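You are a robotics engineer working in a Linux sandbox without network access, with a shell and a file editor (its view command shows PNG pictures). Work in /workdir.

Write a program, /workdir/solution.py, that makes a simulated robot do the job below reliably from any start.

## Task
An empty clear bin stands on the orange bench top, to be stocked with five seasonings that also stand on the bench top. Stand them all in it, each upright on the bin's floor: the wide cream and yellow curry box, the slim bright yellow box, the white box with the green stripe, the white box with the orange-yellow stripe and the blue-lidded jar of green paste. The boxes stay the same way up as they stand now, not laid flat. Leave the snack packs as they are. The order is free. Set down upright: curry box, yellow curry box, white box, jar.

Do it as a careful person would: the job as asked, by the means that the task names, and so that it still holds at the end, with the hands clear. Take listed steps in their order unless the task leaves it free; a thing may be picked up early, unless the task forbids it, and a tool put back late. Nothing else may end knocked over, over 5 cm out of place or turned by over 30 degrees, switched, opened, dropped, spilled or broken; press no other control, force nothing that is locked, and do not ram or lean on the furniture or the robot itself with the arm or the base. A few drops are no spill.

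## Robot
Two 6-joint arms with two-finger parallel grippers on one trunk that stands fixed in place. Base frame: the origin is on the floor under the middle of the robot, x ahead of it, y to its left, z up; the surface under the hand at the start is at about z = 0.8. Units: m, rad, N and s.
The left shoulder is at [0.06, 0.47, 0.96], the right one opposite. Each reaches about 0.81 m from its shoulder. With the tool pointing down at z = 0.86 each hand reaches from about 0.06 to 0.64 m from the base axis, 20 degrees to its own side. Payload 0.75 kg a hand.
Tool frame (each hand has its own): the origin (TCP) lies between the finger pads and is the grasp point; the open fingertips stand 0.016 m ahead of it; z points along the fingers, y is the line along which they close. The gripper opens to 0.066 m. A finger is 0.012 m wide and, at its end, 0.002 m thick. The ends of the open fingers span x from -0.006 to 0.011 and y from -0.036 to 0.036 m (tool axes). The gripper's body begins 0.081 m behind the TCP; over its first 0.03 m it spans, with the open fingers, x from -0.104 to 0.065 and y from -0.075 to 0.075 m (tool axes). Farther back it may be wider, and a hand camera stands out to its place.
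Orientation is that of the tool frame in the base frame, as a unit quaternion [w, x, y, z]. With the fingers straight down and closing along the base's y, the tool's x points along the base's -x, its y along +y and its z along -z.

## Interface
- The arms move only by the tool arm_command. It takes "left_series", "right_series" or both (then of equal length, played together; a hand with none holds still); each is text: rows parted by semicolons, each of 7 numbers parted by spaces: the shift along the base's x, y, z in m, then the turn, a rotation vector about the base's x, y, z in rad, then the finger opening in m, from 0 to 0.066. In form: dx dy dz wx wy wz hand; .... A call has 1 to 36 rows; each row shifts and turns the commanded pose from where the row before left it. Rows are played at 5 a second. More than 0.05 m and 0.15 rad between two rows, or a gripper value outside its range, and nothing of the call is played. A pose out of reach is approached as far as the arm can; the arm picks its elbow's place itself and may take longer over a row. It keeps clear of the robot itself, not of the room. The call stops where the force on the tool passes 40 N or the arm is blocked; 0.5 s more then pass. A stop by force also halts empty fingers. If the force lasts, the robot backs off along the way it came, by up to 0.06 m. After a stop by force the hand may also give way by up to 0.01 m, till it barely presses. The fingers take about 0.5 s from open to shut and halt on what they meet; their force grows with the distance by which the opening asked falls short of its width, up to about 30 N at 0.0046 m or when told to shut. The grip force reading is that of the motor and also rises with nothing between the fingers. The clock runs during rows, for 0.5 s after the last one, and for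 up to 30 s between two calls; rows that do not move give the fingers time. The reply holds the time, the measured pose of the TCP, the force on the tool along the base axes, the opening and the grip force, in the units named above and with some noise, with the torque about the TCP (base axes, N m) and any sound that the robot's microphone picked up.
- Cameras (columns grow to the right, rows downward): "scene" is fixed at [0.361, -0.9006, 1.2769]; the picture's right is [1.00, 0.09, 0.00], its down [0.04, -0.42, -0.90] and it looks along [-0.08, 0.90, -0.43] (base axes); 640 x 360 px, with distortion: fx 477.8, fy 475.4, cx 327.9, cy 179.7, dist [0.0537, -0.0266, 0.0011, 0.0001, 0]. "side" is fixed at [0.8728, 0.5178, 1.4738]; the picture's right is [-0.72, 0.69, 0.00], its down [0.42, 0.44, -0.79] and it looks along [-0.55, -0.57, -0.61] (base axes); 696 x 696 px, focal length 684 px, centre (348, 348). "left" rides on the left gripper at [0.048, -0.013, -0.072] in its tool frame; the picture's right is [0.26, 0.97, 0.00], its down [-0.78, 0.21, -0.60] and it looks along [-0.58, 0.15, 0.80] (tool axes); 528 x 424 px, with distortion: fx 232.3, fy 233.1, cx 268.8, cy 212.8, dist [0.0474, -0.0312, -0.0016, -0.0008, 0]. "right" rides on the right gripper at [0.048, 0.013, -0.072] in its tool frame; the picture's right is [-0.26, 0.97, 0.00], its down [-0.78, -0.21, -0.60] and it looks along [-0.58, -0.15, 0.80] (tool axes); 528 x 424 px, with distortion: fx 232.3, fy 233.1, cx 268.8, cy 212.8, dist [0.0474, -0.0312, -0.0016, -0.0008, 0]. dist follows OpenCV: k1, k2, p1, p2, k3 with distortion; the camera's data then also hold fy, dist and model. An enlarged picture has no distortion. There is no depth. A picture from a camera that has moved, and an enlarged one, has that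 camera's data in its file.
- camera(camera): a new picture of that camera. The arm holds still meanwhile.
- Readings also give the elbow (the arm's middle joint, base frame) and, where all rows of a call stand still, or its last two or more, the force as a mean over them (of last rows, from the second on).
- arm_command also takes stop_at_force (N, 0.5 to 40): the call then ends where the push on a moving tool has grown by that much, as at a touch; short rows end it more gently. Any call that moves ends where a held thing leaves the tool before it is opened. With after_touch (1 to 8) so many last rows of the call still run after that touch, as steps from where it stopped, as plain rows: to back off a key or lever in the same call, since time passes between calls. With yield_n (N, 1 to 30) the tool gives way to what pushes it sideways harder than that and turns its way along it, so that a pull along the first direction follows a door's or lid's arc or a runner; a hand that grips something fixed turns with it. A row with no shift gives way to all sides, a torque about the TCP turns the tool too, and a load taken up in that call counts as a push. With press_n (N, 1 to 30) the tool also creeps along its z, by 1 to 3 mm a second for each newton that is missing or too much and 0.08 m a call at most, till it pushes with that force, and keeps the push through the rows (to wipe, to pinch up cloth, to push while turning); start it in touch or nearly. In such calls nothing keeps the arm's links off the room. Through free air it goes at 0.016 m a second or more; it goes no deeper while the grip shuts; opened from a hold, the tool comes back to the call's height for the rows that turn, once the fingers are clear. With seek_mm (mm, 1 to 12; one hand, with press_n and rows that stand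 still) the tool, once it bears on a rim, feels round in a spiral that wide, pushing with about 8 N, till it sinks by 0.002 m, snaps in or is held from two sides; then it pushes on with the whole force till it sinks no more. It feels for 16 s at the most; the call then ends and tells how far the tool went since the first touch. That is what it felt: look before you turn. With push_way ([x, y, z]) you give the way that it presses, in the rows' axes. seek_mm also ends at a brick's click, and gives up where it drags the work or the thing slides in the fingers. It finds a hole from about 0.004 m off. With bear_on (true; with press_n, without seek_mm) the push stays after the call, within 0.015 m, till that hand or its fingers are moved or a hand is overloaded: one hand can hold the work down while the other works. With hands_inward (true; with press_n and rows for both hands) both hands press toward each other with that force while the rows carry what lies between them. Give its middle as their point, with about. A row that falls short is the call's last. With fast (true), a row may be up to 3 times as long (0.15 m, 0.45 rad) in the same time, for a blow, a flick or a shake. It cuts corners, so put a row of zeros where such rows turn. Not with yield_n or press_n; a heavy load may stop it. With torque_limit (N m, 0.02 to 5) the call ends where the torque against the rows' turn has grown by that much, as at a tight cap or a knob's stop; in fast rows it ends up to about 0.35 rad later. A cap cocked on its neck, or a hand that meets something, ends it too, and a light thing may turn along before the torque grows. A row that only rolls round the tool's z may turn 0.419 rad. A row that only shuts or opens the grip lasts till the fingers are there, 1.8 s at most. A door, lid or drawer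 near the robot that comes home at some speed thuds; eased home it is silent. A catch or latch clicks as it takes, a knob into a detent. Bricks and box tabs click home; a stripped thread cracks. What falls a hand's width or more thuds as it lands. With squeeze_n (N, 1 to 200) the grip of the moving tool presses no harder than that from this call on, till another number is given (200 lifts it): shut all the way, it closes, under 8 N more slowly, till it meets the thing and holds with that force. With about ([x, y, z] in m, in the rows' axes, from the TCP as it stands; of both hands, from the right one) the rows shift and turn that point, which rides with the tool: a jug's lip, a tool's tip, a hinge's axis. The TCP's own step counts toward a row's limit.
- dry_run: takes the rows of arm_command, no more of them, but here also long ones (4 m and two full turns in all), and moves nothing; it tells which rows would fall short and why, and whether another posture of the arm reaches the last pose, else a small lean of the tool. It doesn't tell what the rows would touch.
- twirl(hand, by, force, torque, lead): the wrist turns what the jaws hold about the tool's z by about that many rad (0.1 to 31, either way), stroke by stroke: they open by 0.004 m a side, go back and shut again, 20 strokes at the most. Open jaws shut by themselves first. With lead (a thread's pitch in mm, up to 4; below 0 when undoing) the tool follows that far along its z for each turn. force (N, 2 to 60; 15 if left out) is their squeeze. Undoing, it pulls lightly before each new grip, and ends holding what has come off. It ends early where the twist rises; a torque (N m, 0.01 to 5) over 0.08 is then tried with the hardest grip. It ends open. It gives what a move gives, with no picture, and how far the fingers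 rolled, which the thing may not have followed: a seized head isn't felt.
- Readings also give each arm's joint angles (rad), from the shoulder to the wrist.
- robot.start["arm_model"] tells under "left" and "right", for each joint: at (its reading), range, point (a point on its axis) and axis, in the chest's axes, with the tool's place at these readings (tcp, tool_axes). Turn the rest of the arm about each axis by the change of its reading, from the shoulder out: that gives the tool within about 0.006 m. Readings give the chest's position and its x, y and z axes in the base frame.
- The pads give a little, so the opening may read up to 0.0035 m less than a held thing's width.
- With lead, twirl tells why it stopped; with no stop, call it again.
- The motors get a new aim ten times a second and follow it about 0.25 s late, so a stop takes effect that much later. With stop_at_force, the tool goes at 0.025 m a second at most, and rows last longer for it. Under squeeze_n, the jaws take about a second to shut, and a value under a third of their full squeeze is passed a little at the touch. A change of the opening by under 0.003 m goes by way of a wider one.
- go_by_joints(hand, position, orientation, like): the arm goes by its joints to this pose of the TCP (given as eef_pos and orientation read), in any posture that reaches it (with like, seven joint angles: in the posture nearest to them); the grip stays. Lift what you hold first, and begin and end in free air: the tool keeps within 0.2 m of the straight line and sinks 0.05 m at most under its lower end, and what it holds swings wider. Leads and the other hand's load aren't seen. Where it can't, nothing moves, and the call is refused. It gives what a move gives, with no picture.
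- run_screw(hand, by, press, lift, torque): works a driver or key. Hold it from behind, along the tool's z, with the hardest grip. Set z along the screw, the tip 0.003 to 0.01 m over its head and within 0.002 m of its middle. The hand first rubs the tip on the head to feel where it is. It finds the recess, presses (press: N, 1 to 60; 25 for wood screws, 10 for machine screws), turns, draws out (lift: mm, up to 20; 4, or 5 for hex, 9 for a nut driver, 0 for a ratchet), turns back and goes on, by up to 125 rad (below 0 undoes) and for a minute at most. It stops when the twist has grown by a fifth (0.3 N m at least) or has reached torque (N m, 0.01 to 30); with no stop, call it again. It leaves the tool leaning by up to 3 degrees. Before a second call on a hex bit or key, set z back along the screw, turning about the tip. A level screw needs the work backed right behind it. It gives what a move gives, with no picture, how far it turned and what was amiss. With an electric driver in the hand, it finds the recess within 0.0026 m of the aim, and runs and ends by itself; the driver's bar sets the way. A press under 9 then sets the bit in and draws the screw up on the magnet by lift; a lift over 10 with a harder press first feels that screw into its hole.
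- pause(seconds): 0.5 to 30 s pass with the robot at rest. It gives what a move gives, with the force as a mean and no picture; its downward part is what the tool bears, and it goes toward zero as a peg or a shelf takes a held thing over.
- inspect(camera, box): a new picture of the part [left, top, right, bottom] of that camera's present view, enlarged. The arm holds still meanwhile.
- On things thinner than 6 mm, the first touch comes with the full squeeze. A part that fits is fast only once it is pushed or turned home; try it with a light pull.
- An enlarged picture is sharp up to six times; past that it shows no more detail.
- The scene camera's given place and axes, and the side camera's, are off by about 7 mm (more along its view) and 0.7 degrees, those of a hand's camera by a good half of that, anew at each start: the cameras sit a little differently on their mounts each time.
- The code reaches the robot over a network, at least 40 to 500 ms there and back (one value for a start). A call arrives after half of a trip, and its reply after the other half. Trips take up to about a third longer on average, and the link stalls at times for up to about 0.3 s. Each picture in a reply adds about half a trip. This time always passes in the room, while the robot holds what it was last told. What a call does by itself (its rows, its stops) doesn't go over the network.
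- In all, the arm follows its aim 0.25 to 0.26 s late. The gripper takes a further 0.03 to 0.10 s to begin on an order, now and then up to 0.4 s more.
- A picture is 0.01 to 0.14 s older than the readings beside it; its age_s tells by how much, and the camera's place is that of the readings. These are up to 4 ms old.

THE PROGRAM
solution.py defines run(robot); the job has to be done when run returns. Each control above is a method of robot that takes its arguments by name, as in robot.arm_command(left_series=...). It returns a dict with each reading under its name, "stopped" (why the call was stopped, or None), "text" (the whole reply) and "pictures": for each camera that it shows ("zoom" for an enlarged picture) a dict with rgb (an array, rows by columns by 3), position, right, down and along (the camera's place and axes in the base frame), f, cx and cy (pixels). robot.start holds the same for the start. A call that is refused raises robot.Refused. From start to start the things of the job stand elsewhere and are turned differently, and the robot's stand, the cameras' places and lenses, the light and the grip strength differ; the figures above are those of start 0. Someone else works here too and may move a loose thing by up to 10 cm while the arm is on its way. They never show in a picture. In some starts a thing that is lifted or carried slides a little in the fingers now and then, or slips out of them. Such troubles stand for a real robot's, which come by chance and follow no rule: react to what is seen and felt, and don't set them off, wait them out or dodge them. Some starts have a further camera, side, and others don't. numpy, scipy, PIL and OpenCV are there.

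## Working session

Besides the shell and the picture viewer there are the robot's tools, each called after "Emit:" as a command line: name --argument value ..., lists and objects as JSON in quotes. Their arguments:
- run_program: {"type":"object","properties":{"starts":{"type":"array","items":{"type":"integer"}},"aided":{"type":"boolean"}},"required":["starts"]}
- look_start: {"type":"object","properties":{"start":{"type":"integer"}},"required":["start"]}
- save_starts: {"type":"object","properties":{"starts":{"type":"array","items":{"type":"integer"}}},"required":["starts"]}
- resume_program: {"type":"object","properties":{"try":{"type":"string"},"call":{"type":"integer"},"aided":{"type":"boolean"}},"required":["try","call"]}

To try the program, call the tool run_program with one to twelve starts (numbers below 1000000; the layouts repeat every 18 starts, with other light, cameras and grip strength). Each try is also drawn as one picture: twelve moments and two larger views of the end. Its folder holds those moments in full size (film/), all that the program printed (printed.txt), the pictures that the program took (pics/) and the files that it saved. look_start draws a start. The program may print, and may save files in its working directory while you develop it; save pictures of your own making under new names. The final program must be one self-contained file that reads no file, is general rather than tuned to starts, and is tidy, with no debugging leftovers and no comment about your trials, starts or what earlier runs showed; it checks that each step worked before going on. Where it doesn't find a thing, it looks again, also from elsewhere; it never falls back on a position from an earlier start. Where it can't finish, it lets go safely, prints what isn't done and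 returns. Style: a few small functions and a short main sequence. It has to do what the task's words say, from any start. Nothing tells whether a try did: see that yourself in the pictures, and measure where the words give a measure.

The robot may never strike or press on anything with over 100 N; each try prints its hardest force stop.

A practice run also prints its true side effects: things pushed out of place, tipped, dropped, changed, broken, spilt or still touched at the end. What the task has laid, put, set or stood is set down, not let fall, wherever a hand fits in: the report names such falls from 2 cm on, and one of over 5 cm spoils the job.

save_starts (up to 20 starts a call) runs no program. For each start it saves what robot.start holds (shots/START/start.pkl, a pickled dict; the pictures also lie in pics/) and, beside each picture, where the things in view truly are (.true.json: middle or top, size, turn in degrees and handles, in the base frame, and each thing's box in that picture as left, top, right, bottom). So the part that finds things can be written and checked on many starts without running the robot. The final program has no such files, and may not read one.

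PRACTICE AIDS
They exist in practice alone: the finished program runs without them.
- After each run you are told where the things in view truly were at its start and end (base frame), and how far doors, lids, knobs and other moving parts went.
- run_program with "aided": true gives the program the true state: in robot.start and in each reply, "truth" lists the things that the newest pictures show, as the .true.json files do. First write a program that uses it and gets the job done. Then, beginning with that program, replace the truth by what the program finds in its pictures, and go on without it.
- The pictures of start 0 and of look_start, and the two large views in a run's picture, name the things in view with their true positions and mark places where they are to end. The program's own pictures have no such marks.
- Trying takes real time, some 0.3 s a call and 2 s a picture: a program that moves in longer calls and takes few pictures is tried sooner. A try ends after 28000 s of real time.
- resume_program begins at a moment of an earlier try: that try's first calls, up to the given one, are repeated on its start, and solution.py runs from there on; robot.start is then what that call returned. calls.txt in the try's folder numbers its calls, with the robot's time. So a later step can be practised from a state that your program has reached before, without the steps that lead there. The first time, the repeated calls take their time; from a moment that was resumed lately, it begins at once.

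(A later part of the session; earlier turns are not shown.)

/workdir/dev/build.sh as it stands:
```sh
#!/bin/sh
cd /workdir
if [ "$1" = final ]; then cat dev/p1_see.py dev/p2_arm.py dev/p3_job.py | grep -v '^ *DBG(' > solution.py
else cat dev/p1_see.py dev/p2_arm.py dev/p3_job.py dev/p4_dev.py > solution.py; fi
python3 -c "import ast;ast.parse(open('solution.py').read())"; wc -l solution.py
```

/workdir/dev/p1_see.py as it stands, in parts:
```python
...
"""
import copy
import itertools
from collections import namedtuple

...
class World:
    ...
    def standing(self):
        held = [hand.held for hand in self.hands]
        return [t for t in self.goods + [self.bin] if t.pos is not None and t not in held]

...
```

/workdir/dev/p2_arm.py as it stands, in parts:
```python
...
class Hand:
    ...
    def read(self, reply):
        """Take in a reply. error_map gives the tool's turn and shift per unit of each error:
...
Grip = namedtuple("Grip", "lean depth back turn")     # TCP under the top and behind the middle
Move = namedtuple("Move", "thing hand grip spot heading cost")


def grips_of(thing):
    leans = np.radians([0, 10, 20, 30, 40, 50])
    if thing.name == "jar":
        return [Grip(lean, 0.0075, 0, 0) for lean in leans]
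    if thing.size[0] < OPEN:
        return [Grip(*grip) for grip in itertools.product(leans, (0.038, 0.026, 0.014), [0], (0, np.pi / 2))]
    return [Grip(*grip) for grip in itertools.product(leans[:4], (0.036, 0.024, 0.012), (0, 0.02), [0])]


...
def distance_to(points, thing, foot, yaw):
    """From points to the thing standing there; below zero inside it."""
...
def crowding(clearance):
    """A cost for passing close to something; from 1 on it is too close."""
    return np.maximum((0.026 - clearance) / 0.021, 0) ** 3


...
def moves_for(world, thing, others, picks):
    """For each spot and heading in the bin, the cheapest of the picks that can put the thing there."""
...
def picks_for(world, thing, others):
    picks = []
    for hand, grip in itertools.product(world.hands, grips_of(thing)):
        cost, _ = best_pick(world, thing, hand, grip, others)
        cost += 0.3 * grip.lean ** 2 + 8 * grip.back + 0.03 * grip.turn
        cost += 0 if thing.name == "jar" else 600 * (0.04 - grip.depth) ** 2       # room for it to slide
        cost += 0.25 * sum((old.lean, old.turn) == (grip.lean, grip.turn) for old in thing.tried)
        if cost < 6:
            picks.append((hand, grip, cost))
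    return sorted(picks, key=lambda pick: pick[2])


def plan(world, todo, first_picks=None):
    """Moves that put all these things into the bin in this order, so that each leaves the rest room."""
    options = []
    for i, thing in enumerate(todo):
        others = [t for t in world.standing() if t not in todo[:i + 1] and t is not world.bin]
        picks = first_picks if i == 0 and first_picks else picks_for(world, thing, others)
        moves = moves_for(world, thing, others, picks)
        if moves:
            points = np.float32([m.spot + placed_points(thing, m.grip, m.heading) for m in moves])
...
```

```bash
cd /workdir; cat dev/p3_job.py; cat dev/p4_dev.py
```

```text
# ---------------------------------------------------------------- the job

TRAVEL_HEIGHT = BENCH + 0.19
SLIDE = 0.042                            # how far a thing may have slid down and still be held
SURVEY = ((0.32, 0.36), (0.52, 0.36), (0.42, 0.06))    # spots for the left hand to look at; mirrored


def park(hand):
    spot = np.array([0.22, 0.42 * hand.side, 1.18])
    if np.linalg.norm(hand.pose[0] - spot) > 0.04:
        hand.travel(spot, tool_rot(0, 0), TRAVEL_HEIGHT)


def make_way(world, hand):
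    park(world.hands[hand is world.hands[0]])


def look_at(world, hand, target, distance, swing=0.0):
    """A picture of that spot from about that far, with the tool leaning no more than it has to."""
    leans = np.arange(0.1, 0.9, 0.05)
    rots = turn_z(hand.azimuth(target) + swing) * Rot.from_euler("y", (np.pi - leans)[:, None])
    spots = target - rots.apply([0.03 - 0.25 * distance, 0, distance])
    best = int((hand.strain(spots, rots) + 0.2 * leans).argmin())
    make_way(world, hand)
    hand.travel(spots[best], rots[best], TRAVEL_HEIGHT)
    return hand.look()


def survey(world):
    """Look over the bench with both hands, and measure where their cameras sit."""
    for hand in world.hands:
        views = [hand.look()] + [look_at(world, hand, np.array([x, y * hand.side, BENCH]), 0.4) for x, y in SURVEY]
        shift = find_camera_shift(views)
        if shift is not None:
            hand.camera_shift = shift
        for view in views[1:]:
            world.observe(view)


def confirm(world, thing, hands):
    """Look at the thing from several sides till a picture shows it standing; else it is lost."""
    hands = sorted(hands, key=lambda hand: np.linalg.norm(thing.pos - hand.shoulder))
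    hands = hands[:1] + [hand for hand in hands[1:] if np.linalg.norm(thing.pos - hand.shoulder) < 0.72]
    for hand, swing in itertools.product(hands, (0, 0.8, -0.8)):
        if thing in world.observe(look_at(world, hand, thing.pos, 0.25 + thing.size[1] / 2, swing)):
            return True
    thing.pos, thing.sought = None, False
    return False


def look_over(world):
    """Confirm what may have moved; then look for what is lost, from more and more places."""
    for thing in world.standing():
        if not thing.seen_by:
            confirm(world, thing, world.hands)
    for swing, hand, (x, y) in itertools.product((0.6, -0.6, 0), world.hands, SURVEY):
        if all(thing.pos is not None or thing.sought for thing in world.goods + [world.bin]):
            return
        world.observe(look_at(world, hand, np.array([x, y * hand.side, BENCH]), 0.36, swing))
    for thing in world.goods + [world.bin]:
        thing.sought = True


def take(world, move):
    """Come up to the thing, looking at it on the way, and grip it."""
    thing, hand, grip = move.thing, move.hand, move.grip
    others = [t for t in world.standing() if t not in (thing, world.bin)]
    turn = best_pick(world, thing, hand, grip, others)[1] - thing.yaw

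    def short_of_grip(distance):
        pos, rot = grip_pose(thing, grip, thing.pos, thing.yaw + turn)
        return pos - rot.apply(distance * UP), rot

    def check():
        before = thing.pos, thing.yaw
        if (thing not in world.observe(hand.look()) or np.linalg.norm(thing.pos - before[0]) > 0.025
                or np.cos(thing.yaw - before[1]) < 0.96):
            raise Interrupted(f"the {thing.name} is not where it was")

    thing.tried.append(grip)
    make_way(world, hand)
    hand.opening = grip_opening(thing, grip)
    hand.travel(*short_of_grip(grip.depth + 0.11), TRAVEL_HEIGHT)
    check()
    hand.move(*short_of_grip((grip.depth + 0.03) / np.cos(grip.lean)), leg=0.04, tolerance=0.003)
    check()
    hand.move(*short_of_grip(0), leg=0.025, tolerance=0.002, pace=0.012)
    hand.set_opening(0)
    if abs(hand.gap - grip_width(thing, grip) + 0.002) > 0.006:
        raise Interrupted(f"the fingers missed the {thing.name}")
    lean = -(hand.pose[1] * tool_rot(0, 0).inv()).as_euler("ZYX")[1]
    hand.held, hand.grip = thing, grip._replace(lean=lean)
    hand.way_back = Move(thing, hand, hand.grip, thing.pos, thing.yaw + turn, 0)
    hand.carry_along()


def set_down(world, move):
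    """Carry the held thing over everything to its spot, stand it there and let go of it."""
    thing, hand = move.thing, move.hand
    pos, rot = grip_pose(thing, move.grip, move.spot, move.heading)
    height = pos[2] + max(other.size[2] for other in world.goods if other is not thing) + SLIDE
    hand.travel(np.r_[pos[:2], height], rot, height)
    if hand.lower(pos, rot) > SLIDE and move is not hand.way_back:
        raise Interrupted(f"the {thing.name} did not get down to the floor")
    hand.held, thing.fallen = None, False
    world.put(thing, *thing.pos[:2], thing.yaw)
    hand.set_opening(grip_opening(thing, move.grip))
    withdraw(hand)
    for other in world.standing():
        if np.linalg.norm(other.pos - thing.pos) < 0.2:
            other.seen_by.clear()
    world.observe(hand.look())


def withdraw(hand):
    """Open empty fingers and draw them back along themselves, if they are down among the things."""
    if hand.opening == 0:
        hand.set_opening(OPEN)
    pos, rot = hand.pose
    if pos[2] < TRAVEL_HEIGHT - 0.04:
        hand.move(pos - rot.apply(0.055 * UP), rot, leg=0.03, pace=0.015)
        hand.move(pos - rot.apply(0.14 * UP), rot)


def free(world, hand):
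    """Stand what the hand still holds back where it was, and draw the hand back."""
    if hand.held:
        set_down(world, hand.way_back)
    withdraw(hand)


def stock_next(world):
    """Put one more thing into the bin; False once no more can be done."""
    for hand in world.hands:
        free(world, hand)
    look_over(world)
    if world.bin.pos is None:
        return False
    todo = [t for t in world.goods if t.pos is not None and not world.stocked(t) and len(t.tried) < 5]
    todo.sort(key=lambda thing: world.depth_in_bin(thing.pos) < 0)
    while todo and not (moves := plan(world, todo)):
        todo.pop(0)
    if not todo:
        return False
    hand = moves[0].hand
    if hand in world.bin.seen_by or confirm(world, world.bin, [hand]):
        take(world, moves[0])
        moves = plan(world, todo, [(hand, hand.grip, 0)])
        set_down(world, moves[0] if moves else hand.way_back)
    return True


def finish(world, hand):
    free(world, hand)
    park(hand)


def attempt(step, world, *args):
    """Run a step. If it is interrupted, say why; the next one begins with a new look."""
    try:
        return step(world, *args)
    except Interrupted as reason:
        print("Step given up:", reason)
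        DBG(*[hand.look() for hand in world.hands])
        world.doubt()
        return True


def run(robot):
    world = World(robot)
    attempt(survey, world)
    for _ in range(30):
        if not attempt(stock_next, world):
            break
    for hand in world.hands:
        attempt(finish, world, hand)
    left = [thing.name for thing in world.goods if not world.stocked(thing)]
    print("Not set down in the bin: " + ", ".join(left) if left else "All five stand in the bin.")


# ================================================================ development only
import pickle, sys, traceback, time as _time
DBG = lambda *a: None
NM = {'curry box': ['curry box'], 'first white box': ['five-spice box', 'ginger powder box'], 'second white box': ['five-spice box', 'ginger powder box'], 'slim yellow box': ['wasabi box'], 'jar': ['chive paste jar'], 'bin': ['empty bin']}
LOGF = [None]
TRUTH = {}


def LOG(*a):
    if LOGF[0]: print(*a, file=LOGF[0], flush=True)


def err(t):
    cs = [TRUTH[n] for n in NM[t.name] if n in TRUTH]
    if t.pos is None: return t.name[:2] + '?'
    if not cs: return '%s[%d,%d,%d]' % (t.name[:2], *(t.pos[:2] * 1000).round(), np.degrees(t.yaw))
    mid = t.pos + t.rot.apply([0, 0, t.size[2] / 2])
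    c = min(cs, key=lambda c: np.linalg.norm(mid - c['centre']))
    d = (mid - c['centre']) * 1000
    y = (np.degrees(t.yaw) - c['yaw'] + 90) % 180 - 90
    return '%s(%d,%d,%d%s%s)' % (t.name[:2], *d.round(), '' if t.name == 'jar' else ',%d' % round(y), ' T%d' % c['tilt'] if c.get('tilt', 0) > 1.5 else '')


class Spy:
    def __init__(s, robot):
        s.robot, s.start, s.Refused, s.calls = robot, robot.start, robot.Refused, []
        TRUTH.update({t['name']: t for t in s.start.get('truth', []) if 'centre' in t})

    def __getattr__(s, name):
        def call(**k):
            r = getattr(s.robot, name)(**k)
            TRUTH.update({t['name']: t for t in r.get('truth') or [] if 'centre' in t})
            s.calls.append((name, k, r))
            if name == 'arm_command':
                h = [x for x in ('left', 'right') if x + '_series' in k][0]
                rows = np.array([[float(v) for v in row.split()] for row in k[h + '_series'].split(';')])
                extra = [l for l in r['text'].split('\n') if not l.startswith(('time', 'left_', 'right_', 'chest')) and 'joints allow' not in l]
                LOG('  #%d t%.1f %s n%d d%s -> %s gap%.1f F%s %s %s' % (len(s.calls), r['time'], h[0], len(rows), (rows[:, :3].sum(0) * 1000).round().astype(int).tolist(), (np.array(r[h + '_eef_pos']) * 1000).round(1).tolist(), r[h + '_finger_gap'] * 1000, np.round(r[h + '_wrist_force']).astype(int).tolist(), r['stopped'] or '', extra or ''))
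            return r
        return call


def _wrap(owner, name, after=None, before=None):
    old = owner[name] if isinstance(owner, dict) else getattr(owner, name)

    def new(*a, **k):
        if before: before(*a, **k)
        r = old(*a, **k)
        if after: after(r, *a, **k)
        return r
    owner.__setitem__(name, new) if isinstance(owner, dict) else setattr(owner, name, new)


SPY, VIEWS = [None], []
def _view(r, v, h, pic):
    v.n = len(SPY[0].calls); v.truth = dict(TRUTH); v.pic = pic
    if getattr(h, 'held', None): LOG('held #%d' % v.n, err(h.held), np.round([np.degrees(h.grip.lean), h.grip.depth * 1e3, h.grip.back * 1e3], 1))
def _obs(seen, w, v):
    keep = dict(TRUTH); TRUTH.update(v.truth)
    LOG('see #%d %s:' % (v.n, v.hand.name[0]), ' '.join(err(t) for t in seen)); TRUTH.update(keep)
    if HOOK[0]: HOOK[0](w, v, seen)
HOOK = [None]
_wrap(View, '__init__', _view)
_wrap(World, 'observe', _obs)
_wrap(Hand, 'move', lambda r, h, pos, rot, *a, **k: LOG('  move res', ((h.pose[0] - pos) * 1000).round(1), round(np.degrees((h.pose[1] * rot.inv()).magnitude()), 1)))
_wrap(globals(), 'plan', lambda P, *a, **k: LOG('plan', P and '|'.join('%s %s l%d d%d b%d t%d c%.2f @%d,%d h%d' % (m.thing.name[:2], m.hand.name[0], round(np.degrees(m.grip.lean)), m.grip.depth * 1e3, m.grip.back * 1e3, np.degrees(m.grip.turn), m.cost, *(m.spot[:2] * 1e3), np.degrees(m.heading)) for m in P)))
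_wrap(globals(), 'find_camera_shift', lambda r, *a: LOG('shift', None if r is None else (r * 1000).round(1)))
for _n in ('take', 'set_down', 'confirm'):
    _wrap(globals(), _n, before=lambda *a, _n=_n, **k: LOG('==', _n, getattr(a[1], 'name', '')[:2]))
_wrap(Hand, 'lower', lambda r, h, pos, rot: LOG('== let_go', err(h.held), 'res', ((h.pose[0] - pos) * 1000).round(1)))
_wrap(Hand, 'carry_along', lambda r, h: LOG('      in hand', err(h.held)))
_run, _print = run, print
def print(*a, **k):
    _print(*a, **k)
    if 'file' not in k: LOG('PRINT', *a)


def run(robot, log='log.txt', save=True):
    LOGF[0] = open(log, 'w')
    SPY[0] = spy = Spy(robot)
    try:
        _run(spy)
    except Exception:
        LOG(traceback.format_exc()); print('CRASH', traceback.format_exc()[-200:])
    if save: pickle.dump((spy.start, spy.calls), open('log.pkl', 'wb'))
```

```bash
cd /workdir; cat dev/test_plan.py; cat dev/mock.py; ls runs | tail -50
```

```text
import os;os.environ['OMP_NUM_THREADS']=os.environ['OPENBLAS_NUM_THREADS']='1'
import sys,pickle,time,types,json,glob,warnings
exec(open('dev/p1_see.py').read()+open('dev/p2_arm.py').read())
NM={'curry box':'curry box','first white box':'five-spice box','second white box':'ginger powder box','slim yellow box':'wasabi box','jar':'chive paste jar','bin':'empty bin'}
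def world_of(s):
    st=pickle.load(open(f'shots/{s}/start.pkl','rb'));T={}
    for f in glob.glob(f'shots/{s}/pics/*.true.json'): T.update({t['name']:t for t in json.load(open(f))['things'] if 'centre' in t})
    W=World(types.SimpleNamespace(start=st))
    for t in [W.bin]+W.goods: c=T[NM[t.name]];W.put(t,*c['centre'][:2],np.radians(c['yaw']))
    return W
if __name__=='__main__':
  for s in map(int,sys.argv[1:]):
    W=world_of(s);t0=time.time();out=[];todo=[W.goods[int(i)] for i in os.environ.get("ORD","01234")]
    while todo:
        P=plan(W,todo)
        if not P: out.append('FAIL '+todo[0].name);todo.pop(0);continue
        m=P[0];others=[t for t in W.goods if t is not m.thing]
        room=clearance(W,(m.spot+placed_points(m.thing,m.grip,m.heading))[None],True,others)[0]
        p,R=grip_pose(m.thing,m.grip,m.spot,m.heading)
        out.append('%s %s l%d d%d b%d c%.2f rm%d r%d'%(m.thing.name[:2],m.hand.name[0],round(np.degrees(m.grip.lean)),m.grip.depth*1e3,m.grip.back*1e3,m.cost,room*1e3,m.hand.stretch(p,R)*1e3))
        W.put(m.thing,*m.spot[:2],m.heading-m.grip.turn);todo.remove(m.thing)
    print(s,'%.0fs'%(time.time()-t0),'|'.join(out),flush=True)
"""Ideal arms and a flat-colour renderer, to run the program's logic offline. usage: mock.py START [trouble ...]"""
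import os;os.environ['OMP_NUM_THREADS']=os.environ['OPENBLAS_NUM_THREADS']='1'
import sys,pickle,json,glob,itertools,time,numpy as np,cv2
from scipy.spatial.transform import Rotation as Rot
sys.path.insert(0,'/workdir');import solution as S
cv2.setNumThreads(1)
SZ={'curry box':(.125,.027,.072),'wasabi box':(.045,.03,.115),'five-spice box':(.105,.03,.07),'ginger powder box':(.105,.03,.07),'chive paste jar':(.062,.062,.122),'empty bin':(.238,.275,.1)}
COL={'curry box':((180,170,100),(170,130,100)),'wasabi box':((170,165,55),(150,140,15)),'five-spice box':((185,190,178),(150,125,115)),'ginger powder box':((185,190,178),(150,125,115))}
CUBE=np.array(list(itertools.product((-.5,.5),(-.5,.5),(0,1))))
FACES=[[1,3,7,5],[0,2,6,4],[0,1,3,2],[4,5,7,6],[0,1,5,4],[2,3,7,6]]
RING=np.c_[np.cos(np.arange(24)*np.pi/12),np.sin(np.arange(24)*np.pi/12),np.zeros(24)]
class Refused(Exception): pass
class Mock:
    Refused=Refused
    def __init__(s,n,troubles=()):
        st=pickle.load(open(f'/workdir/shots/{n}/start.pkl','rb'));T={}
        for f in glob.glob(f'/workdir/shots/{n}/pics/*.true.json'): T.update({t['name']:t for t in json.load(open(f))['things'] if 'centre' in t})
        s.T={k:[np.r_[T[k]['centre'][:2],.8],S.turn_z(np.radians(T[k]['yaw']))] for k in SZ}
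        s.st,s.t,s.H,s.notes,s.room,s.troubles,s.rng=st,0,{},[],{},list(troubles),np.random.default_rng(n)
        for h in('left','right'):
            p,R=np.array(st[h+'_eef_pos']),Rot.from_quat(np.roll(st[h+'_orientation'],-1));pic=st['pictures'][h]
            s.H[h]=dict(p=p,R=R,gap=.066,held=None,mp=R.inv().apply(pic['position']-p),mR=R.inv()*Rot.from_matrix(np.array([pic[k] for k in('right','down','along')]).T),pic=pic,carried=0)
        s.start=dict(st,pictures=dict({h:s.draw(h) for h in s.H},scene=st['pictures']['scene']),truth=s.truth())
    def truth(s): return [dict(name=k,centre=p+R.apply([0,0,SZ[k][2]/2]),yaw=np.degrees(R.as_euler('ZYX')[0]),tilt=np.degrees(np.arccos(np.clip(R.as_matrix()[2,2],-1,1)))) for k,(p,R) in s.T.items()]
    def reply(s,stopped=None):
        r=dict(time=s.t,stopped=stopped,text='',pictures={})
        for h,a in s.H.items(): r.update({h+'_eef_pos':a['p'].tolist(),h+'_orientation':np.roll(a['R'].as_quat(),1).tolist(),h+'_finger_gap':a['gap'],h+'_joint angles':s.st[h+'_joint angles'],h+'_wrist_force':[0,0,0],h+'_grasp_force':0})
        return r
    def draw(s,h):
        a=s.H[h];pic=dict(a['pic']);eye=a['p']+a['R'].apply(a['mp']);A=(a['R']*a['mR']).as_matrix();f=np.array([pic['f'],pic['fy']]);c=np.array([pic['cx'],pic['cy']])
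        u=np.stack(np.meshgrid(np.arange(528),np.arange(424)),-1);d=np.concatenate([(u-c)/f,np.ones((424,528,1))],-1)@A.T
        g=eye+d*((.8-eye[2])/np.minimum(d[...,2:],-1e-6));im=np.where(((g[...,0]>.2)&(g[...,0]<.77)&(abs(g[...,1])<.64))[...,None],(175,80,25),(95,98,95)).astype(np.uint8)
        def px(P): L=(P-eye)@A;return np.clip((L[:,:2]/np.maximum(L[:,2:],.004)*f+c)*16,-2e5,2e5).astype(np.int32)
        def poly(P,col):
            if ((P-eye)@A)[:,2].max()>.01: cv2.fillConvexPoly(im,cv2.convexHull(px(P)),col,cv2.LINE_AA,4)
        p,R=s.T['empty bin'];C=p+R.apply(np.maximum(CUBE*SZ['empty bin'],[-9,-9,.004]))
        for i,j in itertools.combinations(range(8),2):
            if bin(i^j).count('1')==1:
                P=np.linspace(C[i],C[j],40);P=P[((P-eye)@A)[:,2]>.02]
                if len(P)>1: cv2.line(im,*map(tuple,px(P[[0,-1]]).tolist()),(160,140,120),2,cv2.LINE_AA,4)
        def fingers():
            for sd in(-1,1):
                P=[[x,sd*(a['gap']/2+y),z] for z,xs,ys in((.014,(-.006,.007),(.0005,.002)),(-.055,(-.026,.03),(.0005,.034))) for x in xs for y in ys]
                poly(a['p']+a['R'].apply(P),(18,18,18))
        for k in sorted(list(SZ)[:5],key=lambda k:(k==a['held'],-np.linalg.norm(s.T[k][0]+s.T[k][1].apply([0,0,SZ[k][2]/2])-eye))):
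            p,R=s.T[k]
            if k==a['held']: fingers()
            if 'jar' in k:
                poly(p+R.apply(np.r_[RING*.031,RING*.031+[0,0,.095],RING*.024+[0,0,.107]]),(75,80,30));poly(p+R.apply(np.r_[RING*.0255+[0,0,.107],RING*.0255+[0,0,.122]]),(65,70,140))
            else:
                C=p+R.apply(CUBE*SZ[k])
                for i,F in enumerate(FACES):
                    if (C[F].mean(0)-C.mean(0))@(eye-C[F[0]])>0: poly(C[F],COL[k][int(i>0)])
        if not a['held']: fingers()
        im=np.clip(im+s.rng.normal(0,2,im.shape),0,255).astype(np.uint8)
        pic.update(rgb=im,position=eye,right=A[:,0],down=A[:,1],along=A[:,2],dist=[0]*5);return pic
    def camera(s,camera): s.t+=.3;return dict(time=s.t,pictures={camera:s.draw(camera) if camera in s.H else dict(s.st['pictures'][camera],rgb=s.st['pictures'][camera]['rgb']*0+90)},truth=s.truth())
    def base(s,p): b,R=s.T['empty bin'];return .804 if (abs(R.inv().apply(p-b))[:2]<np.array(SZ['empty bin'][:2])/2).all() else .8
    def drop(s,a,lie=None):
        k,a['held']=a['held'],None;p,R=s.T[k];z=s.base(p);tilt=np.degrees(np.arccos(np.clip(R.as_matrix()[2,2],-1,1)))
        if p[2]-z>.003 or p[2]-z<-.004 or tilt>3: s.notes.append('%s fell %d mm tilt %d'%(k,(p[2]-z)*1e3,tilt))
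        Y=S.turn_z(R.as_euler('ZYX')[0]);s.T[k]=[np.r_[p[:2],z],Y]
        if lie: s.T[k]=[np.r_[p[:2],z+SZ[k][1]/2],Y*Rot.from_euler('x',np.pi/2)]
    def trouble(s,kind,k):
        for t in s.troubles:
            if t.split(':')[0]==kind and t.split(':')[1] in k: s.troubles.remove(t);s.notes.append('trouble '+t);return t.split(':')[2:]+['']
    def check(s,a):
        P=a['p']+a['R'].apply(S.gripper_points(a['gap']))
        if a['held']: k=a['held'];P=np.r_[P,s.T[k][0]+s.T[k][1].apply(np.r_[RING*.031] if 'jar' in k else CUBE*SZ[k])]
        for k,(p,R) in s.T.items():
            if k==a['held']: continue
            L=R.inv().apply(P-p)-[0,0,SZ[k][2]/2];q=abs(L)-np.array(SZ[k])/2
            if 'jar' in k: q=np.c_[np.hypot(L[:,0],L[:,1])-np.where(L[:,2]>.035,.0255,.031),q[:,2]]
            if 'bin' in k: q=np.c_[abs(q[:,:2].max(1))-.0025,q[:,2]]
            d=(np.linalg.norm(np.maximum(q,0),axis=1)+np.minimum(q.max(1),0)).min()
            if a['gap']>.02 and d<s.room.get(k,(9,))[0]: s.room[k]=(d,round(s.t))
    def arm_command(s,**kw):
        h=[x for x in s.H if x+'_series' in kw][0];a=s.H[h];rows=np.array([[float(v) for v in r.split()] for r in kw[h+'_series'].split(';')]);s.t+=.7
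        if len(rows)>36 or np.linalg.norm(rows[:,:3],axis=1).max()>.05 or np.linalg.norm(rows[:,3:6],axis=1).max()>.15 or not(0<=rows[0,6]<=.066): raise Refused(str(rows.shape))
        for row in rows:
            s.t+=.2;p,R=a['p']+row[:3],Rot.from_rotvec(row[3:6])*a['R']
            if kw.get('press_n') and (k:=a['held']):
                foot=p+R.apply(a['rel'][0]);P=foot+(R*a['rel'][1]).apply(np.r_[RING*.031] if 'jar' in k else np.array([[x,y,0] for x in np.linspace(-.5,.5,9) for y in(-.5,0,.5)])*SZ[k]);g=s.base(foot)
                for j,(q,Q) in s.T.items():
                    L=abs(Q.inv().apply(P-q)[:,:2])-np.array(SZ[j][:2])/2
                    if j!=k and ((abs(L.max(1))<.003).any() or (L.max(1)>0).any() and (L.max(1)<0).any() if 'bin' in j else (np.linalg.norm((P-q)[:,:2],axis=1)<.031).any() if 'jar' in j else (L.max(1)<0).any()) and foot[2]>q[2]+SZ[j][2]-.004: g=max(g,q[2]+SZ[j][2])
                p[2]-=min(.0032,foot[2]-g)
            if np.linalg.norm(p-R.apply([0,0,.2])-[.06,.47 if h=='left' else -.47,.96])>.604: s.notes.append('short at %d'%s.t);break
            a['p'],a['R']=p,R
            if a['held'] and row[6]>a['gap']: s.drop(a)
            if not a['held']:
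                a['gap']=row[6]
                for k in list(SZ)[:5]:
                    q,Q=s.T[k];L=Q.inv().apply(p-q);top=q+Q.apply([0,0,SZ[k][2]])
                    if np.linalg.norm(p-top)<.09 and (t:=s.trouble('move',k)): s.T[k][0]=q+[float(t[0]),float(t[1]),0]
                    if row[6]==0 and (abs(L[:2])<np.array(SZ[k][:2])/2).all() and 0<L[2]<SZ[k][2]+.004:
                        y=abs(Q.inv().apply(R.apply([0,1,0])));a['gap']=(.051 if L[2]>.1 else .062)-.001 if 'jar' in k else SZ[k][y.argmax()]-.001
                        a['held'],a['rel'],a['carried']=k,(R.inv().apply(q-p),R.inv()*Q),0
            if k:=a['held']:
                a['carried']+=np.linalg.norm(row[:3])
                if a['carried']>.2 and (t:=s.trouble('slide',k)):
                    G=Rot.from_euler('y',float(t[1]),degrees=True);a['rel']=(G.apply(a['rel'][0]+R.inv().apply([0,0,-float(t[0])])),G*a['rel'][1])
                if a['carried']>.25 and (t:=s.trouble('bin',k)): s.T['empty bin'][0]=s.T['empty bin'][0]+[float(t[0]),float(t[1]),0]
                s.T[k]=[p+R.apply(a['rel'][0]),R*a['rel'][1]]
                for t in s.troubles:
                    if t.startswith('drop') and t.split(':')[1] in k and a['carried']>float(t.split(':')[2]):
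                        s.drop(a,s.trouble('drop',k)[1]);a['gap']=0;return s.reply('the held thing left the tool')
            if row[6]>0 or a['held']: s.check(a)
        return s.reply()
if __name__=='__main__':
    n=int(sys.argv[1]);m=Mock(n,sys.argv[2:]);t0=time.time();S.run(m,f'/tmp/mock{n}.txt',False)
    pickle.dump((m.start,S.SPY[0].calls),open(f'/tmp/mock{n}.pkl','wb'))
    print(n,'cpu %d robot %d calls %d pics %d'%(time.time()-t0,m.t,len(S.SPY[0].calls),sum(c[0]=='camera' for c in S.SPY[0].calls)),'in bin',sum(m.base(p)>.801 and R.as_matrix()[2,2]>.99 for k,(p,R) in m.T.items() if 'bin' not in k),m.notes,{k[:2]:(round(d*1e3),t) for k,(d,t) in m.room.items()})
003_start0
004_start0
004_start1
004_start10
004_start4
005_start0
006_start1
006_start2
006_start3
006_start4
006_start5
006_start6
007_start1
007_start2
007_start3
007_start4
007_start5
007_start6
008_start11
008_start12
008_start13
008_start14
008_start15
008_start16
008_start17
008_start21
008_start23
008_start7
008_start8
008_start9
009_start12
```

```bash
cd /workdir; dev/build.sh; (python3 dev/test_plan.py 0 1 2 3 4 5 6 7 8 > /tmp/tp0.txt &  python3 dev/test_plan.py 9 10 11 12 13 14 15 16 17 > /tmp/tp1.txt; wait); cat /tmp/tp0.txt /tmp/tp1.txt
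```

```text
1043 solution.py
0 11s cu l l20 d36 b0 c0.53 rm14 r557|fi r l0 d36 b0 c0.06 rm18 r510|se r l10 d36 b0 c0.17 rm15 r534|sl l l20 d38 b0 c0.37 rm13 r553|ja l l50 d7 b0 c0.60 rm12 r552
1 14s cu l l20 d24 b20 c0.64 rm17 r545|fi r l0 d36 b0 c0.13 rm15 r525|se r l0 d36 b0 c0.06 rm18 r487|sl l l30 d38 b0 c0.28 rm22 r549|ja l l0 d7 b0 c0.01 rm23 r525
2 16s cu l l20 d36 b0 c0.07 rm22 r538|fi r l0 d36 b0 c0.07 rm18 r456|se r l0 d36 b0 c0.16 rm15 r516|sl l l20 d26 b0 c0.22 rm21 r504|ja l l0 d7 b0 c0.16 rm14 r508
3 13s cu r l30 d36 b20 c0.53 rm22 r396|fi r l0 d36 b0 c0.07 rm18 r352|se r l0 d36 b0 c0.20 rm15 r420|sl l l40 d14 b0 c0.75 rm17 r552|ja l l30 d7 b0 c0.37 rm12 r527
4 13s cu l l10 d36 b0 c0.18 rm14 r544|fi r l0 d36 b0 c0.31 rm15 r536|se r l0 d36 b0 c0.15 rm15 r487|sl l l0 d38 b0 c0.31 rm12 r529|ja l l30 d7 b0 c0.14 rm19 r538
5 12s cu l l10 d24 b0 c0.77 rm12 r565|fi r l10 d36 b0 c0.12 rm19 r544|se r l0 d24 b20 c0.86 rm8 r479|sl l l30 d26 b0 c0.37 rm14 r543|ja l l40 d7 b0 c0.36 rm15 r547
6 11s cu l l20 d12 b0 c1.35 rm9 r564|fi r l0 d36 b0 c0.06 rm21 r523|se r l10 d36 b0 c0.20 rm17 r556|sl l l30 d26 b0 c0.80 rm10 r556|ja l l50 d7 b0 c0.94 rm13 r565
7 16s cu l l0 d36 b0 c0.05 rm20 r547|fi r l0 d36 b0 c0.20 rm15 r544|se r l0 d36 b0 c0.08 rm17 r504|sl l l30 d38 b0 c0.14 rm21 r517|ja l l0 d7 b0 c0.01 rm21 r496
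8 11s cu l l30 d36 b0 c0.29 rm24 r563|fi r l0 d36 b0 c0.75 rm6 r405|se r l0 d24 b20 c0.46 rm14 r469|sl l l30 d26 b0 c0.55 rm12 r542|ja l l20 d7 b0 c0.22 rm14 r516
9 15s cu l l0 d36 b0 c0.04 rm20 r544|fi r l0 d36 b0 c0.14 rm15 r522|se r l0 d24 b20 c0.52 rm15 r554|sl l l0 d26 b0 c0.34 rm15 r504|ja l l30 d7 b0 c0.25 rm14 r523
10 15s cu l l10 d24 b0 c0.24 rm20 r513|fi r l0 d36 b0 c0.03 rm21 r511|se r l20 d24 b0 c0.37 rm15 r553|sl l l0 d38 b0 c0.21 rm16 r512|ja l l40 d7 b0 c0.28 rm15 r529
11 12s cu l l10 d36 b0 c0.75 rm7 r551|fi r l0 d36 b0 c0.07 rm18 r534|se r l20 d36 b0 c0.26 rm15 r559|sl l l20 d26 b0 c0.71 rm11 r557|ja l l40 d7 b0 c0.21 rm18 r540
12 12s cu l l10 d36 b0 c0.31 rm12 r546|fi r l0 d36 b0 c0.05 rm18 r512|se r l10 d36 b0 c0.22 rm15 r555|sl l l10 d38 b0 c0.59 rm9 r504|ja l l40 d7 b0 c0.38 rm14 r536
13 16s cu l l20 d36 b0 c0.29 rm22 r550|fi r l0 d36 b0 c0.06 rm18 r482|se r l10 d36 b0 c0.16 rm15 r531|sl l l30 d38 b0 c0.32 rm14 r531|ja l l20 d7 b0 c0.20 rm14 r518
14 14s cu l l0 d36 b20 c0.20 rm20 r543|fi r l30 d36 b0 c0.37 rm15 r561|se r l0 d36 b20 c3.11 rm3 r542|sl l l0 d38 b0 c0.35 rm11 r519|ja l l30 d7 b0 c0.37 rm12 r529
15 13s cu l l10 d24 b0 c0.21 rm20 r542|fi r l0 d36 b0 c0.27 rm18 r534|se r l0 d36 b0 c0.75 rm6 r460|sl l l0 d38 b0 c0.26 rm16 r551|ja l l20 d7 b0 c0.05 rm23 r531
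16 9s cu l l20 d12 b20 c1.46 rm7 r554|fi r l0 d36 b0 c0.08 rm18 r547|se r l20 d24 b0 c0.59 rm15 r556|sl l l40 d26 b0 c0.71 rm11 r548|ja l l50 d7 b0 c1.51 rm7 r570
17 13s cu l l20 d36 b0 c0.10 rm26 r554|fi r l0 d36 b0 c0.07 rm18 r509|se r l10 d36 b0 c0.41 rm10 r548|sl l l0 d38 b0 c0.07 rm19 r542|ja l l30 d7 b0 c0.29 rm13 r521
```

```bash
cd /workdir; python3 - <<'E'
import re
s=open('dev/p2_arm.py').read()
i=s.index('def plan(world')
s=s[:i]+'''def options_for(world, thing, others, picks):
    moves = moves_for(world, thing, others, picks or picks_for(world, thing, others))
    points = functools.cache(functools.partial(placed_points, thing))
    return Options(moves, np.array([m.cost for m in moves]), np.array([m.spot for m in moves]),
                   np.array([m.heading - m.grip.turn for m in moves]),
                   np.array([m.spot + points(m.grip, m.heading) for m in moves]))


def plan(world, todo, picks=None):
    """The move for the first of these things that leaves the others the best room in the bin."""
    levels = []
    for i, thing in enumerate(todo):
        others = [t for t in world.standing() if t not in todo[:i + 1] and t is not world.bin]
        options = options_for(world, thing, others, None if i else picks)
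        if options.moves:
            levels.append(options)
        elif i == 0:
            return None

    @functools.cache
    def clash(level, other, index):
        """What each option of a level costs in room, beside that option of another."""
        rows = {level: slice(None), other: [index]}
        (early, i), (late, j) = ((levels[k], rows[k]) for k in sorted(rows))
        room = distance_to(late.points[j], early.moves[0].thing, early.spots[i, None], early.yaws[i])
        return crowding(room.min(1))

    best, best_total, random = None, np.inf, np.random.default_rng(0)
    for _ in range(30):
        chosen = {}
        for scatter, (level, options) in itertools.product((3, 0, 0), list(enumerate(levels))):
            costs = options.costs + sum(clash(level, *pair) for pair in chosen.items() if pair[0] != level)
            chosen[level] = int((costs + scatter * options.spots @ random.normal(size=3)).argmin())
        total = sum(levels[k].costs[i] + sum(clash(k, other, chosen[other])[i] for other in range(k))
                    for k, i in chosen.items())
        if total < best_total:
            best, best_total = [levels[k].moves[i] for k, i in chosen.items()], total
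    return best
'''
s=s.replace('''Move = namedtuple("Move", "thing hand grip spot heading cost")
''','''Move = namedtuple("Move", "thing hand grip spot heading cost")
Options = namedtuple("Options", "moves costs spots yaws points")
''')
s=s.replace('return np.maximum((0.026 - clearance) / 0.021, 0) ** 3','return np.maximum((0.026 - clearance) / 0.018, 0) ** 3')
s=s.replace('"""A cost for passing close to something; from 1 on it is too close."""','"""A cost for passing close to something."""')
open('dev/p2_arm.py','w').write(s)
s=open('dev/p1_see.py').read()
s=s.replace('import copy\n','import copy\nimport functools\n')
open('dev/p1_see.py','w').write(s)
E
(python3 dev/test_plan.py 0 1 2 3 4 5 6 7 8 > /tmp/tp0.txt &  python3 dev/test_plan.py 9 10 11 12 13 14 15 16 17 > /tmp/tp1.txt; wait); cat /tmp/tp0.txt /tmp/tp1.txt
```

```text
0 12s cu l l10 d12 b20 c0.78 rm17 r542|fi r l0 d36 b0 c0.08 rm18 r510|se r l0 d36 b0 c0.22 rm15 r543|sl l l50 d26 b0 c0.75 rm16 r550|ja l l40 d7 b0 c0.40 rm14 r531
1 12s cu l l20 d24 b20 c0.79 rm17 r531|fi r l0 d36 b0 c0.07 rm18 r534|se r l20 d24 b0 c0.41 rm15 r546|sl l l0 d38 b0 c0.02 rm21 r528|ja l l0 d7 b0 c0.17 rm16 r520
2 15s cu l l0 d36 b0 c0.13 rm17 r544|fi r l0 d36 b0 c0.09 rm18 r467|se r l0 d36 b0 c0.24 rm15 r516|sl l l20 d26 b0 c0.23 rm21 r457|ja l l20 d7 b0 c0.21 rm15 r528
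3 11s cu r l30 d36 b20 c0.53 rm22 r385|fi r l0 d36 b0 c0.10 rm18 r403|se r l0 d24 b0 c0.66 rm12 r347|sl l l40 d14 b0 c0.85 rm21 r561|ja l l30 d7 b0 c0.53 rm12 r527
4 12s cu l l10 d24 b0 c0.20 rm20 r539|fi r l0 d36 b0 c0.38 rm15 r487|se r l0 d36 b0 c0.13 rm18 r553|sl l l0 d26 b0 c0.39 rm15 r524|ja l l30 d7 b0 c0.12 rm19 r529
5 11s cu l l10 d12 b20 c0.81 rm17 r551|fi r l0 d36 b0 c0.07 rm18 r534|se r l20 d24 b0 c0.60 rm15 r562|sl l l30 d38 b0 c0.61 rm13 r558|ja l l50 d7 b0 c0.66 rm13 r549
6 7s cu l l20 d12 b20 c1.56 rm10 r558|fi r l0 d12 b0 c0.61 rm17 r501|se r l10 d36 b0 c0.19 rm17 r547|sl l l30 d26 b0 c1.47 rm7 r547|ja l l40 d7 b0 c0.44 rm15 r547
7 9s cu l l0 d36 b0 c0.10 rm20 r553|fi r l0 d36 b0 c0.27 rm15 r535|se r l0 d36 b0 c0.07 rm18 r504|sl l l30 d38 b0 c0.14 rm21 r517|ja l l0 d7 b0 c0.00 rm23 r496
8 8s cu l l20 d12 b0 c1.34 rm9 r552|fi r l0 d36 b0 c0.07 rm18 r478|se r l0 d24 b20 c0.51 rm15 r419|sl l l40 d14 b0 c0.81 rm19 r557|ja l l40 d7 b0 c0.17 rm22 r539
9 13s cu l l20 d24 b0 c0.35 rm17 r548|fi r l0 d36 b0 c0.09 rm18 r549|se r l0 d24 b20 c0.53 rm15 r547|sl l l30 d26 b0 c0.33 rm21 r538|ja l l0 d7 b0 c0.00 rm25 r512
10 14s cu l l10 d36 b20 c0.45 rm16 r549|fi r l0 d36 b0 c0.07 rm18 r481|se r l10 d36 b0 c0.23 rm15 r507|sl l l0 d38 b0 c0.25 rm15 r530|ja l l0 d7 b0 c0.31 rm14 r518
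11 9s cu l l10 d12 b20 c0.82 rm21 r558|fi r l0 d36 b0 c0.21 rm15 r524|se r l20 d24 b0 c0.43 rm15 r550|sl l l10 d38 b0 c0.78 rm9 r531|ja l l40 d7 b0 c0.31 rm18 r550
12 10s cu l l10 d24 b0 c0.24 rm20 r543|fi r l30 d12 b20 c1.19 rm13 r558|se r l0 d36 b0 c0.09 rm18 r546|sl l l20 d26 b0 c0.34 rm18 r547|ja l l40 d7 b0 c0.26 rm18 r536
13 15s cu l l0 d36 b20 c0.43 rm20 r554|fi r l0 d36 b0 c0.22 rm15 r524|se r l0 d36 b0 c0.13 rm18 r503|sl l l30 d38 b0 c0.10 rm21 r521|ja l l0 d7 b0 c0.00 rm23 r498
14 11s cu l l30 d36 b0 c0.25 rm30 r558|fi r l0 d36 b0 c0.11 rm18 r544|se r l20 d24 b0 c3.12 rm11 r557|sl l l10 d38 b0 c0.80 rm9 r529|ja l l30 d7 b0 c0.38 rm14 r537
15 8s cu l l10 d12 b0 c0.76 rm14 r539|fi r l10 d36 b0 c0.56 rm18 r561|se r l0 d36 b0 c0.07 rm18 r524|sl l l10 d38 b0 c0.09 rm20 r543|ja l l50 d7 b0 c0.38 rm19 r542
16 5s cu l l20 d12 b20 c1.72 rm10 r565|fi r l0 d36 b0 c0.11 rm18 r547|se r l20 d24 b0 c0.78 rm15 r556|sl l l30 d26 b0 c1.10 rm10 r554|ja l l40 d7 b0 c1.08 rm9 r552
17 9s cu l l20 d36 b0 c0.10 rm26 r554|fi r l0 d36 b0 c0.09 rm18 r509|se r l10 d36 b0 c0.62 rm10 r548|sl l l0 d38 b0 c0.08 rm19 r542|ja l l30 d7 b0 c0.41 rm13 r521
```

```bash
cd /workdir; cat dev/slides.py; python3 dev/slides.py runs/007_* runs/008_* 2>&1 | cut -c1-220 | head -120
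```

```text
"""Lists how the held thing moved in the tool's frame, and how high it was when let go."""
import sys,re,glob
for d in sys.argv[1:]:
    L=open(f'runs/{d}/log.txt').read().split('\n');out=[];last=None;n=0;g='';res=[]
    for l in L:
        if m:=re.match(r'plan (..) (.) (l-?\d+ d\d+ b\d+)',l): g=m[3].replace(' ','')
        if m:=re.match(r'  #(\d+) .* d\[(.*?)\] .*gap([\d.]+)',l): n,dz,gap=m[1],m[2].split(',')[2].strip(),m[3]
        if l.strip()=='== take': last=None;k=0
        if m:=re.match(r' +in hand (..)\((-?\d+),(-?\d+),(-?\d+)',l):
            z=int(m[4]);k+=1
            if last is not None and z-last>2: out.append(f'{m[1]}#{n}/{k}:{z-last}mm({g})')
            last=z
        if m:=re.match(r'== let_go (..)\((-?\d+),(-?\d+),(-?\d+).*res \[(.*)\]',l): res.append('%s%d'%(m[1],float(m[5].split()[2])-int(m[4])))
    print(d[4:],' '.join(out),'| gap at let go',' '.join(res))
Traceback (most recent call last):
  File "/workdir/dev/slides.py", line 4, in <module>
    L=open(f'runs/{d}/log.txt').read().split('\n');out=[];last=None;n=0;g='';res=[]
      ~~~~^^^^^^^^^^^^^^^^^^^^^
FileNotFoundError: [Errno 2] No such file or directory: 'runs/runs/007_start1/log.txt'
```

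```bash
cd /workdir; python3 dev/slides.py $(cd runs; ls -d 007_* 008_*) 2>&1 | cut -c1-260
```

```text
start1  | gap at let go 
start2  | gap at let go 
start3  | gap at let go 
start4  | gap at let go 
start5  | gap at let go 
start6  | gap at let go 
start11  | gap at let go cu1 fi0 se0 sl0 ja1
start12 fi#83/4:4mm(l10d24b0) | gap at let go cu1 fi0 se0 sl1 ja14
start13 fi#84/8:3mm(l0d24b0) | gap at let go cu0 fi0 se1 sl0 ja3
start14  | gap at let go cu0 fi0 se0
start15 sl#148/6:5mm(l40d26b0) sl#149/7:11mm(l40d26b0) | gap at let go cu1 fi0 se0 sl2 ja0
start16  | gap at let go cu0 fi0 se0 sl0 ja0
start17 se#115/7:4mm(l20d24b0) | gap at let go cu0 fi0 se1 sl2 ja2
start21 sl#148/7:3mm(l40d14b0) sl#152/10:3mm(l40d14b0) | gap at let go cu1 fi1 se1 sl1 ja0
start23 cu#33/3:4mm(l20d12b0) cu#34/4:25mm(l20d12b0) cu#41/10:19mm(l20d12b0) | gap at let go fi0 se0 sl1 ja0
start7 sl#168/8:4mm(l30d26b0) sl#169/9:3mm(l30d26b0) | gap at let go cu2 fi1 se0 sl1 ja0
start8  | gap at let go cu2 fi1 se0 sl0 ja1
start9  | gap at let go cu0 se29
```

```bash
cd /workdir; python3 - <<'E'
s=open('dev/p2_arm.py').read()
s=s.replace('return np.maximum((0.026 - clearance) / 0.018, 0) ** 3','return np.maximum((0.023 - clearance) / 0.015, 0) ** 3')
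s=s.replace('(0.036, 0.024, 0.012), (0, 0.02)','(0.036, 0.028, 0.02, 0.012), (0, 0.02)')
s=s.replace('600 * (0.04 - grip.depth) ** 2','900 * (0.04 - grip.depth) ** 2')
open('dev/p2_arm.py','w').write(s)
E
(python3 dev/test_plan.py 0 1 2 3 4 5 6 7 8 > /tmp/tp0.txt &  python3 dev/test_plan.py 9 10 11 12 13 14 15 16 17 > /tmp/tp1.txt; wait); cat /tmp/tp0.txt /tmp/tp1.txt
```

```text
0 14s cu l l10 d28 b0 c0.69 rm12 r558|fi r l0 d36 b0 c0.05 rm18 r510|se r l0 d36 b0 c0.15 rm15 r543|sl l l50 d26 b0 c0.75 rm16 r550|ja l l40 d7 b0 c0.33 rm14 r531
1 14s cu l l20 d20 b20 c0.83 rm20 r545|fi r l0 d36 b0 c0.14 rm15 r517|se r l0 d36 b0 c0.05 rm18 r487|sl l l30 d38 b0 c0.27 rm22 r549|ja l l0 d7 b0 c0.00 rm23 r525
2 15s cu l l20 d36 b0 c0.12 rm17 r544|fi r l0 d36 b0 c0.05 rm18 r467|se r l0 d36 b0 c0.15 rm15 r516|sl l l10 d38 b0 c0.23 rm20 r527|ja l l0 d7 b0 c0.07 rm17 r508
3 13s cu r l30 d36 b20 c0.52 rm22 r385|fi r l0 d36 b0 c0.05 rm18 r403|se r l0 d20 b0 c0.58 rm14 r348|sl l l30 d38 b0 c0.48 rm14 r560|ja l l50 d7 b0 c0.80 rm16 r566
4 13s cu l l0 d36 b0 c0.16 rm20 r558|fi r l0 d36 b0 c0.31 rm15 r487|se r l0 d36 b0 c0.09 rm18 r553|sl l l0 d38 b0 c0.37 rm12 r529|ja l l30 d7 b0 c0.10 rm19 r529
5 11s cu l l10 d28 b0 c0.79 rm12 r564|fi r l0 d36 b0 c0.06 rm18 r551|se r l20 d28 b20 c0.55 rm14 r547|sl l l30 d38 b0 c0.53 rm13 r558|ja l l50 d7 b0 c0.57 rm13 r549
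6 10s cu l l20 d12 b20 c1.74 rm10 r558|fi r l0 d36 b0 c0.57 rm11 r525|se r l10 d36 b0 c0.11 rm17 r547|sl l l30 d26 b0 c1.54 rm7 r547|ja l l40 d7 b0 c0.36 rm15 r547
7 14s cu l l0 d36 b0 c0.08 rm20 r553|fi r l0 d36 b0 c0.21 rm15 r535|se r l0 d36 b0 c0.03 rm18 r504|sl l l30 d38 b0 c0.13 rm21 r517|ja l l0 d7 b0 c0.00 rm23 r496
8 12s cu l l30 d12 b20 c1.13 rm17 r559|fi r l0 d36 b0 c0.14 rm15 r495|se r l10 d36 b0 c0.15 rm15 r525|sl l l30 d26 b0 c0.53 rm13 r521|ja l l20 d7 b0 c0.25 rm14 r516
9 16s cu l l10 d28 b20 c0.45 rm20 r558|fi r l0 d36 b0 c0.33 rm15 r561|se r l0 d36 b0 c0.05 rm18 r549|sl l l20 d38 b0 c0.26 rm17 r555|ja l l0 d7 b0 c0.00 rm23 r512
10 13s cu l l10 d28 b0 c0.38 rm15 r532|fi r l0 d36 b0 c0.04 rm18 r470|se r l0 d36 b0 c0.16 rm15 r518|sl l l0 d38 b0 c0.05 rm21 r518|ja l l20 d7 b0 c0.18 rm15 r519
11 11s cu l l10 d28 b20 c0.74 rm15 r564|fi r l0 d36 b0 c0.14 rm15 r518|se r l0 d36 b0 c0.45 rm15 r565|sl l l10 d38 b0 c0.74 rm9 r531|ja l l40 d7 b0 c0.46 rm18 r561
12 11s cu l l10 d28 b0 c0.24 rm16 r543|fi r l30 d20 b20 c1.25 rm10 r557|se r l0 d36 b0 c0.05 rm18 r546|sl l l20 d26 b0 c0.36 rm18 r547|ja l l40 d7 b0 c0.22 rm18 r536
13 17s cu l l0 d36 b20 c0.37 rm20 r554|fi r l0 d36 b0 c0.15 rm15 r524|se r l0 d36 b0 c0.07 rm18 r503|sl l l30 d38 b0 c0.09 rm21 r521|ja l l0 d7 b0 c0.00 rm23 r498
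14 13s cu l l30 d36 b0 c0.29 rm16 r555|fi r l10 d28 b0 c1.74 rm6 r558|se r l0 d20 b0 c2.46 rm14 r537|sl l l10 d38 b0 c0.48 rm11 r546|ja l l10 d7 b0 c0.01 rm22 r506
15 12s cu l l10 d28 b0 c0.89 rm9 r540|fi r l0 d36 b0 c0.32 rm18 r541|se r l0 d28 b20 c0.51 rm13 r462|sl l l10 d38 b0 c0.11 rm17 r544|ja l l30 d7 b0 c0.09 rm22 r509
16 10s cu l l20 d12 b20 c1.90 rm10 r565|fi r l0 d36 b0 c0.07 rm18 r547|se r l20 d20 b0 c0.60 rm18 r556|sl l l30 d26 b0 c1.10 rm10 r554|ja l l40 d7 b0 c1.04 rm9 r552
17 13s cu l l20 d36 b0 c0.10 rm26 r554|fi r l0 d36 b0 c0.05 rm18 r509|se r l10 d36 b0 c0.56 rm10 r548|sl l l0 d38 b0 c0.05 rm19 r542|ja l l30 d7 b0 c0.33 rm13 r521
```

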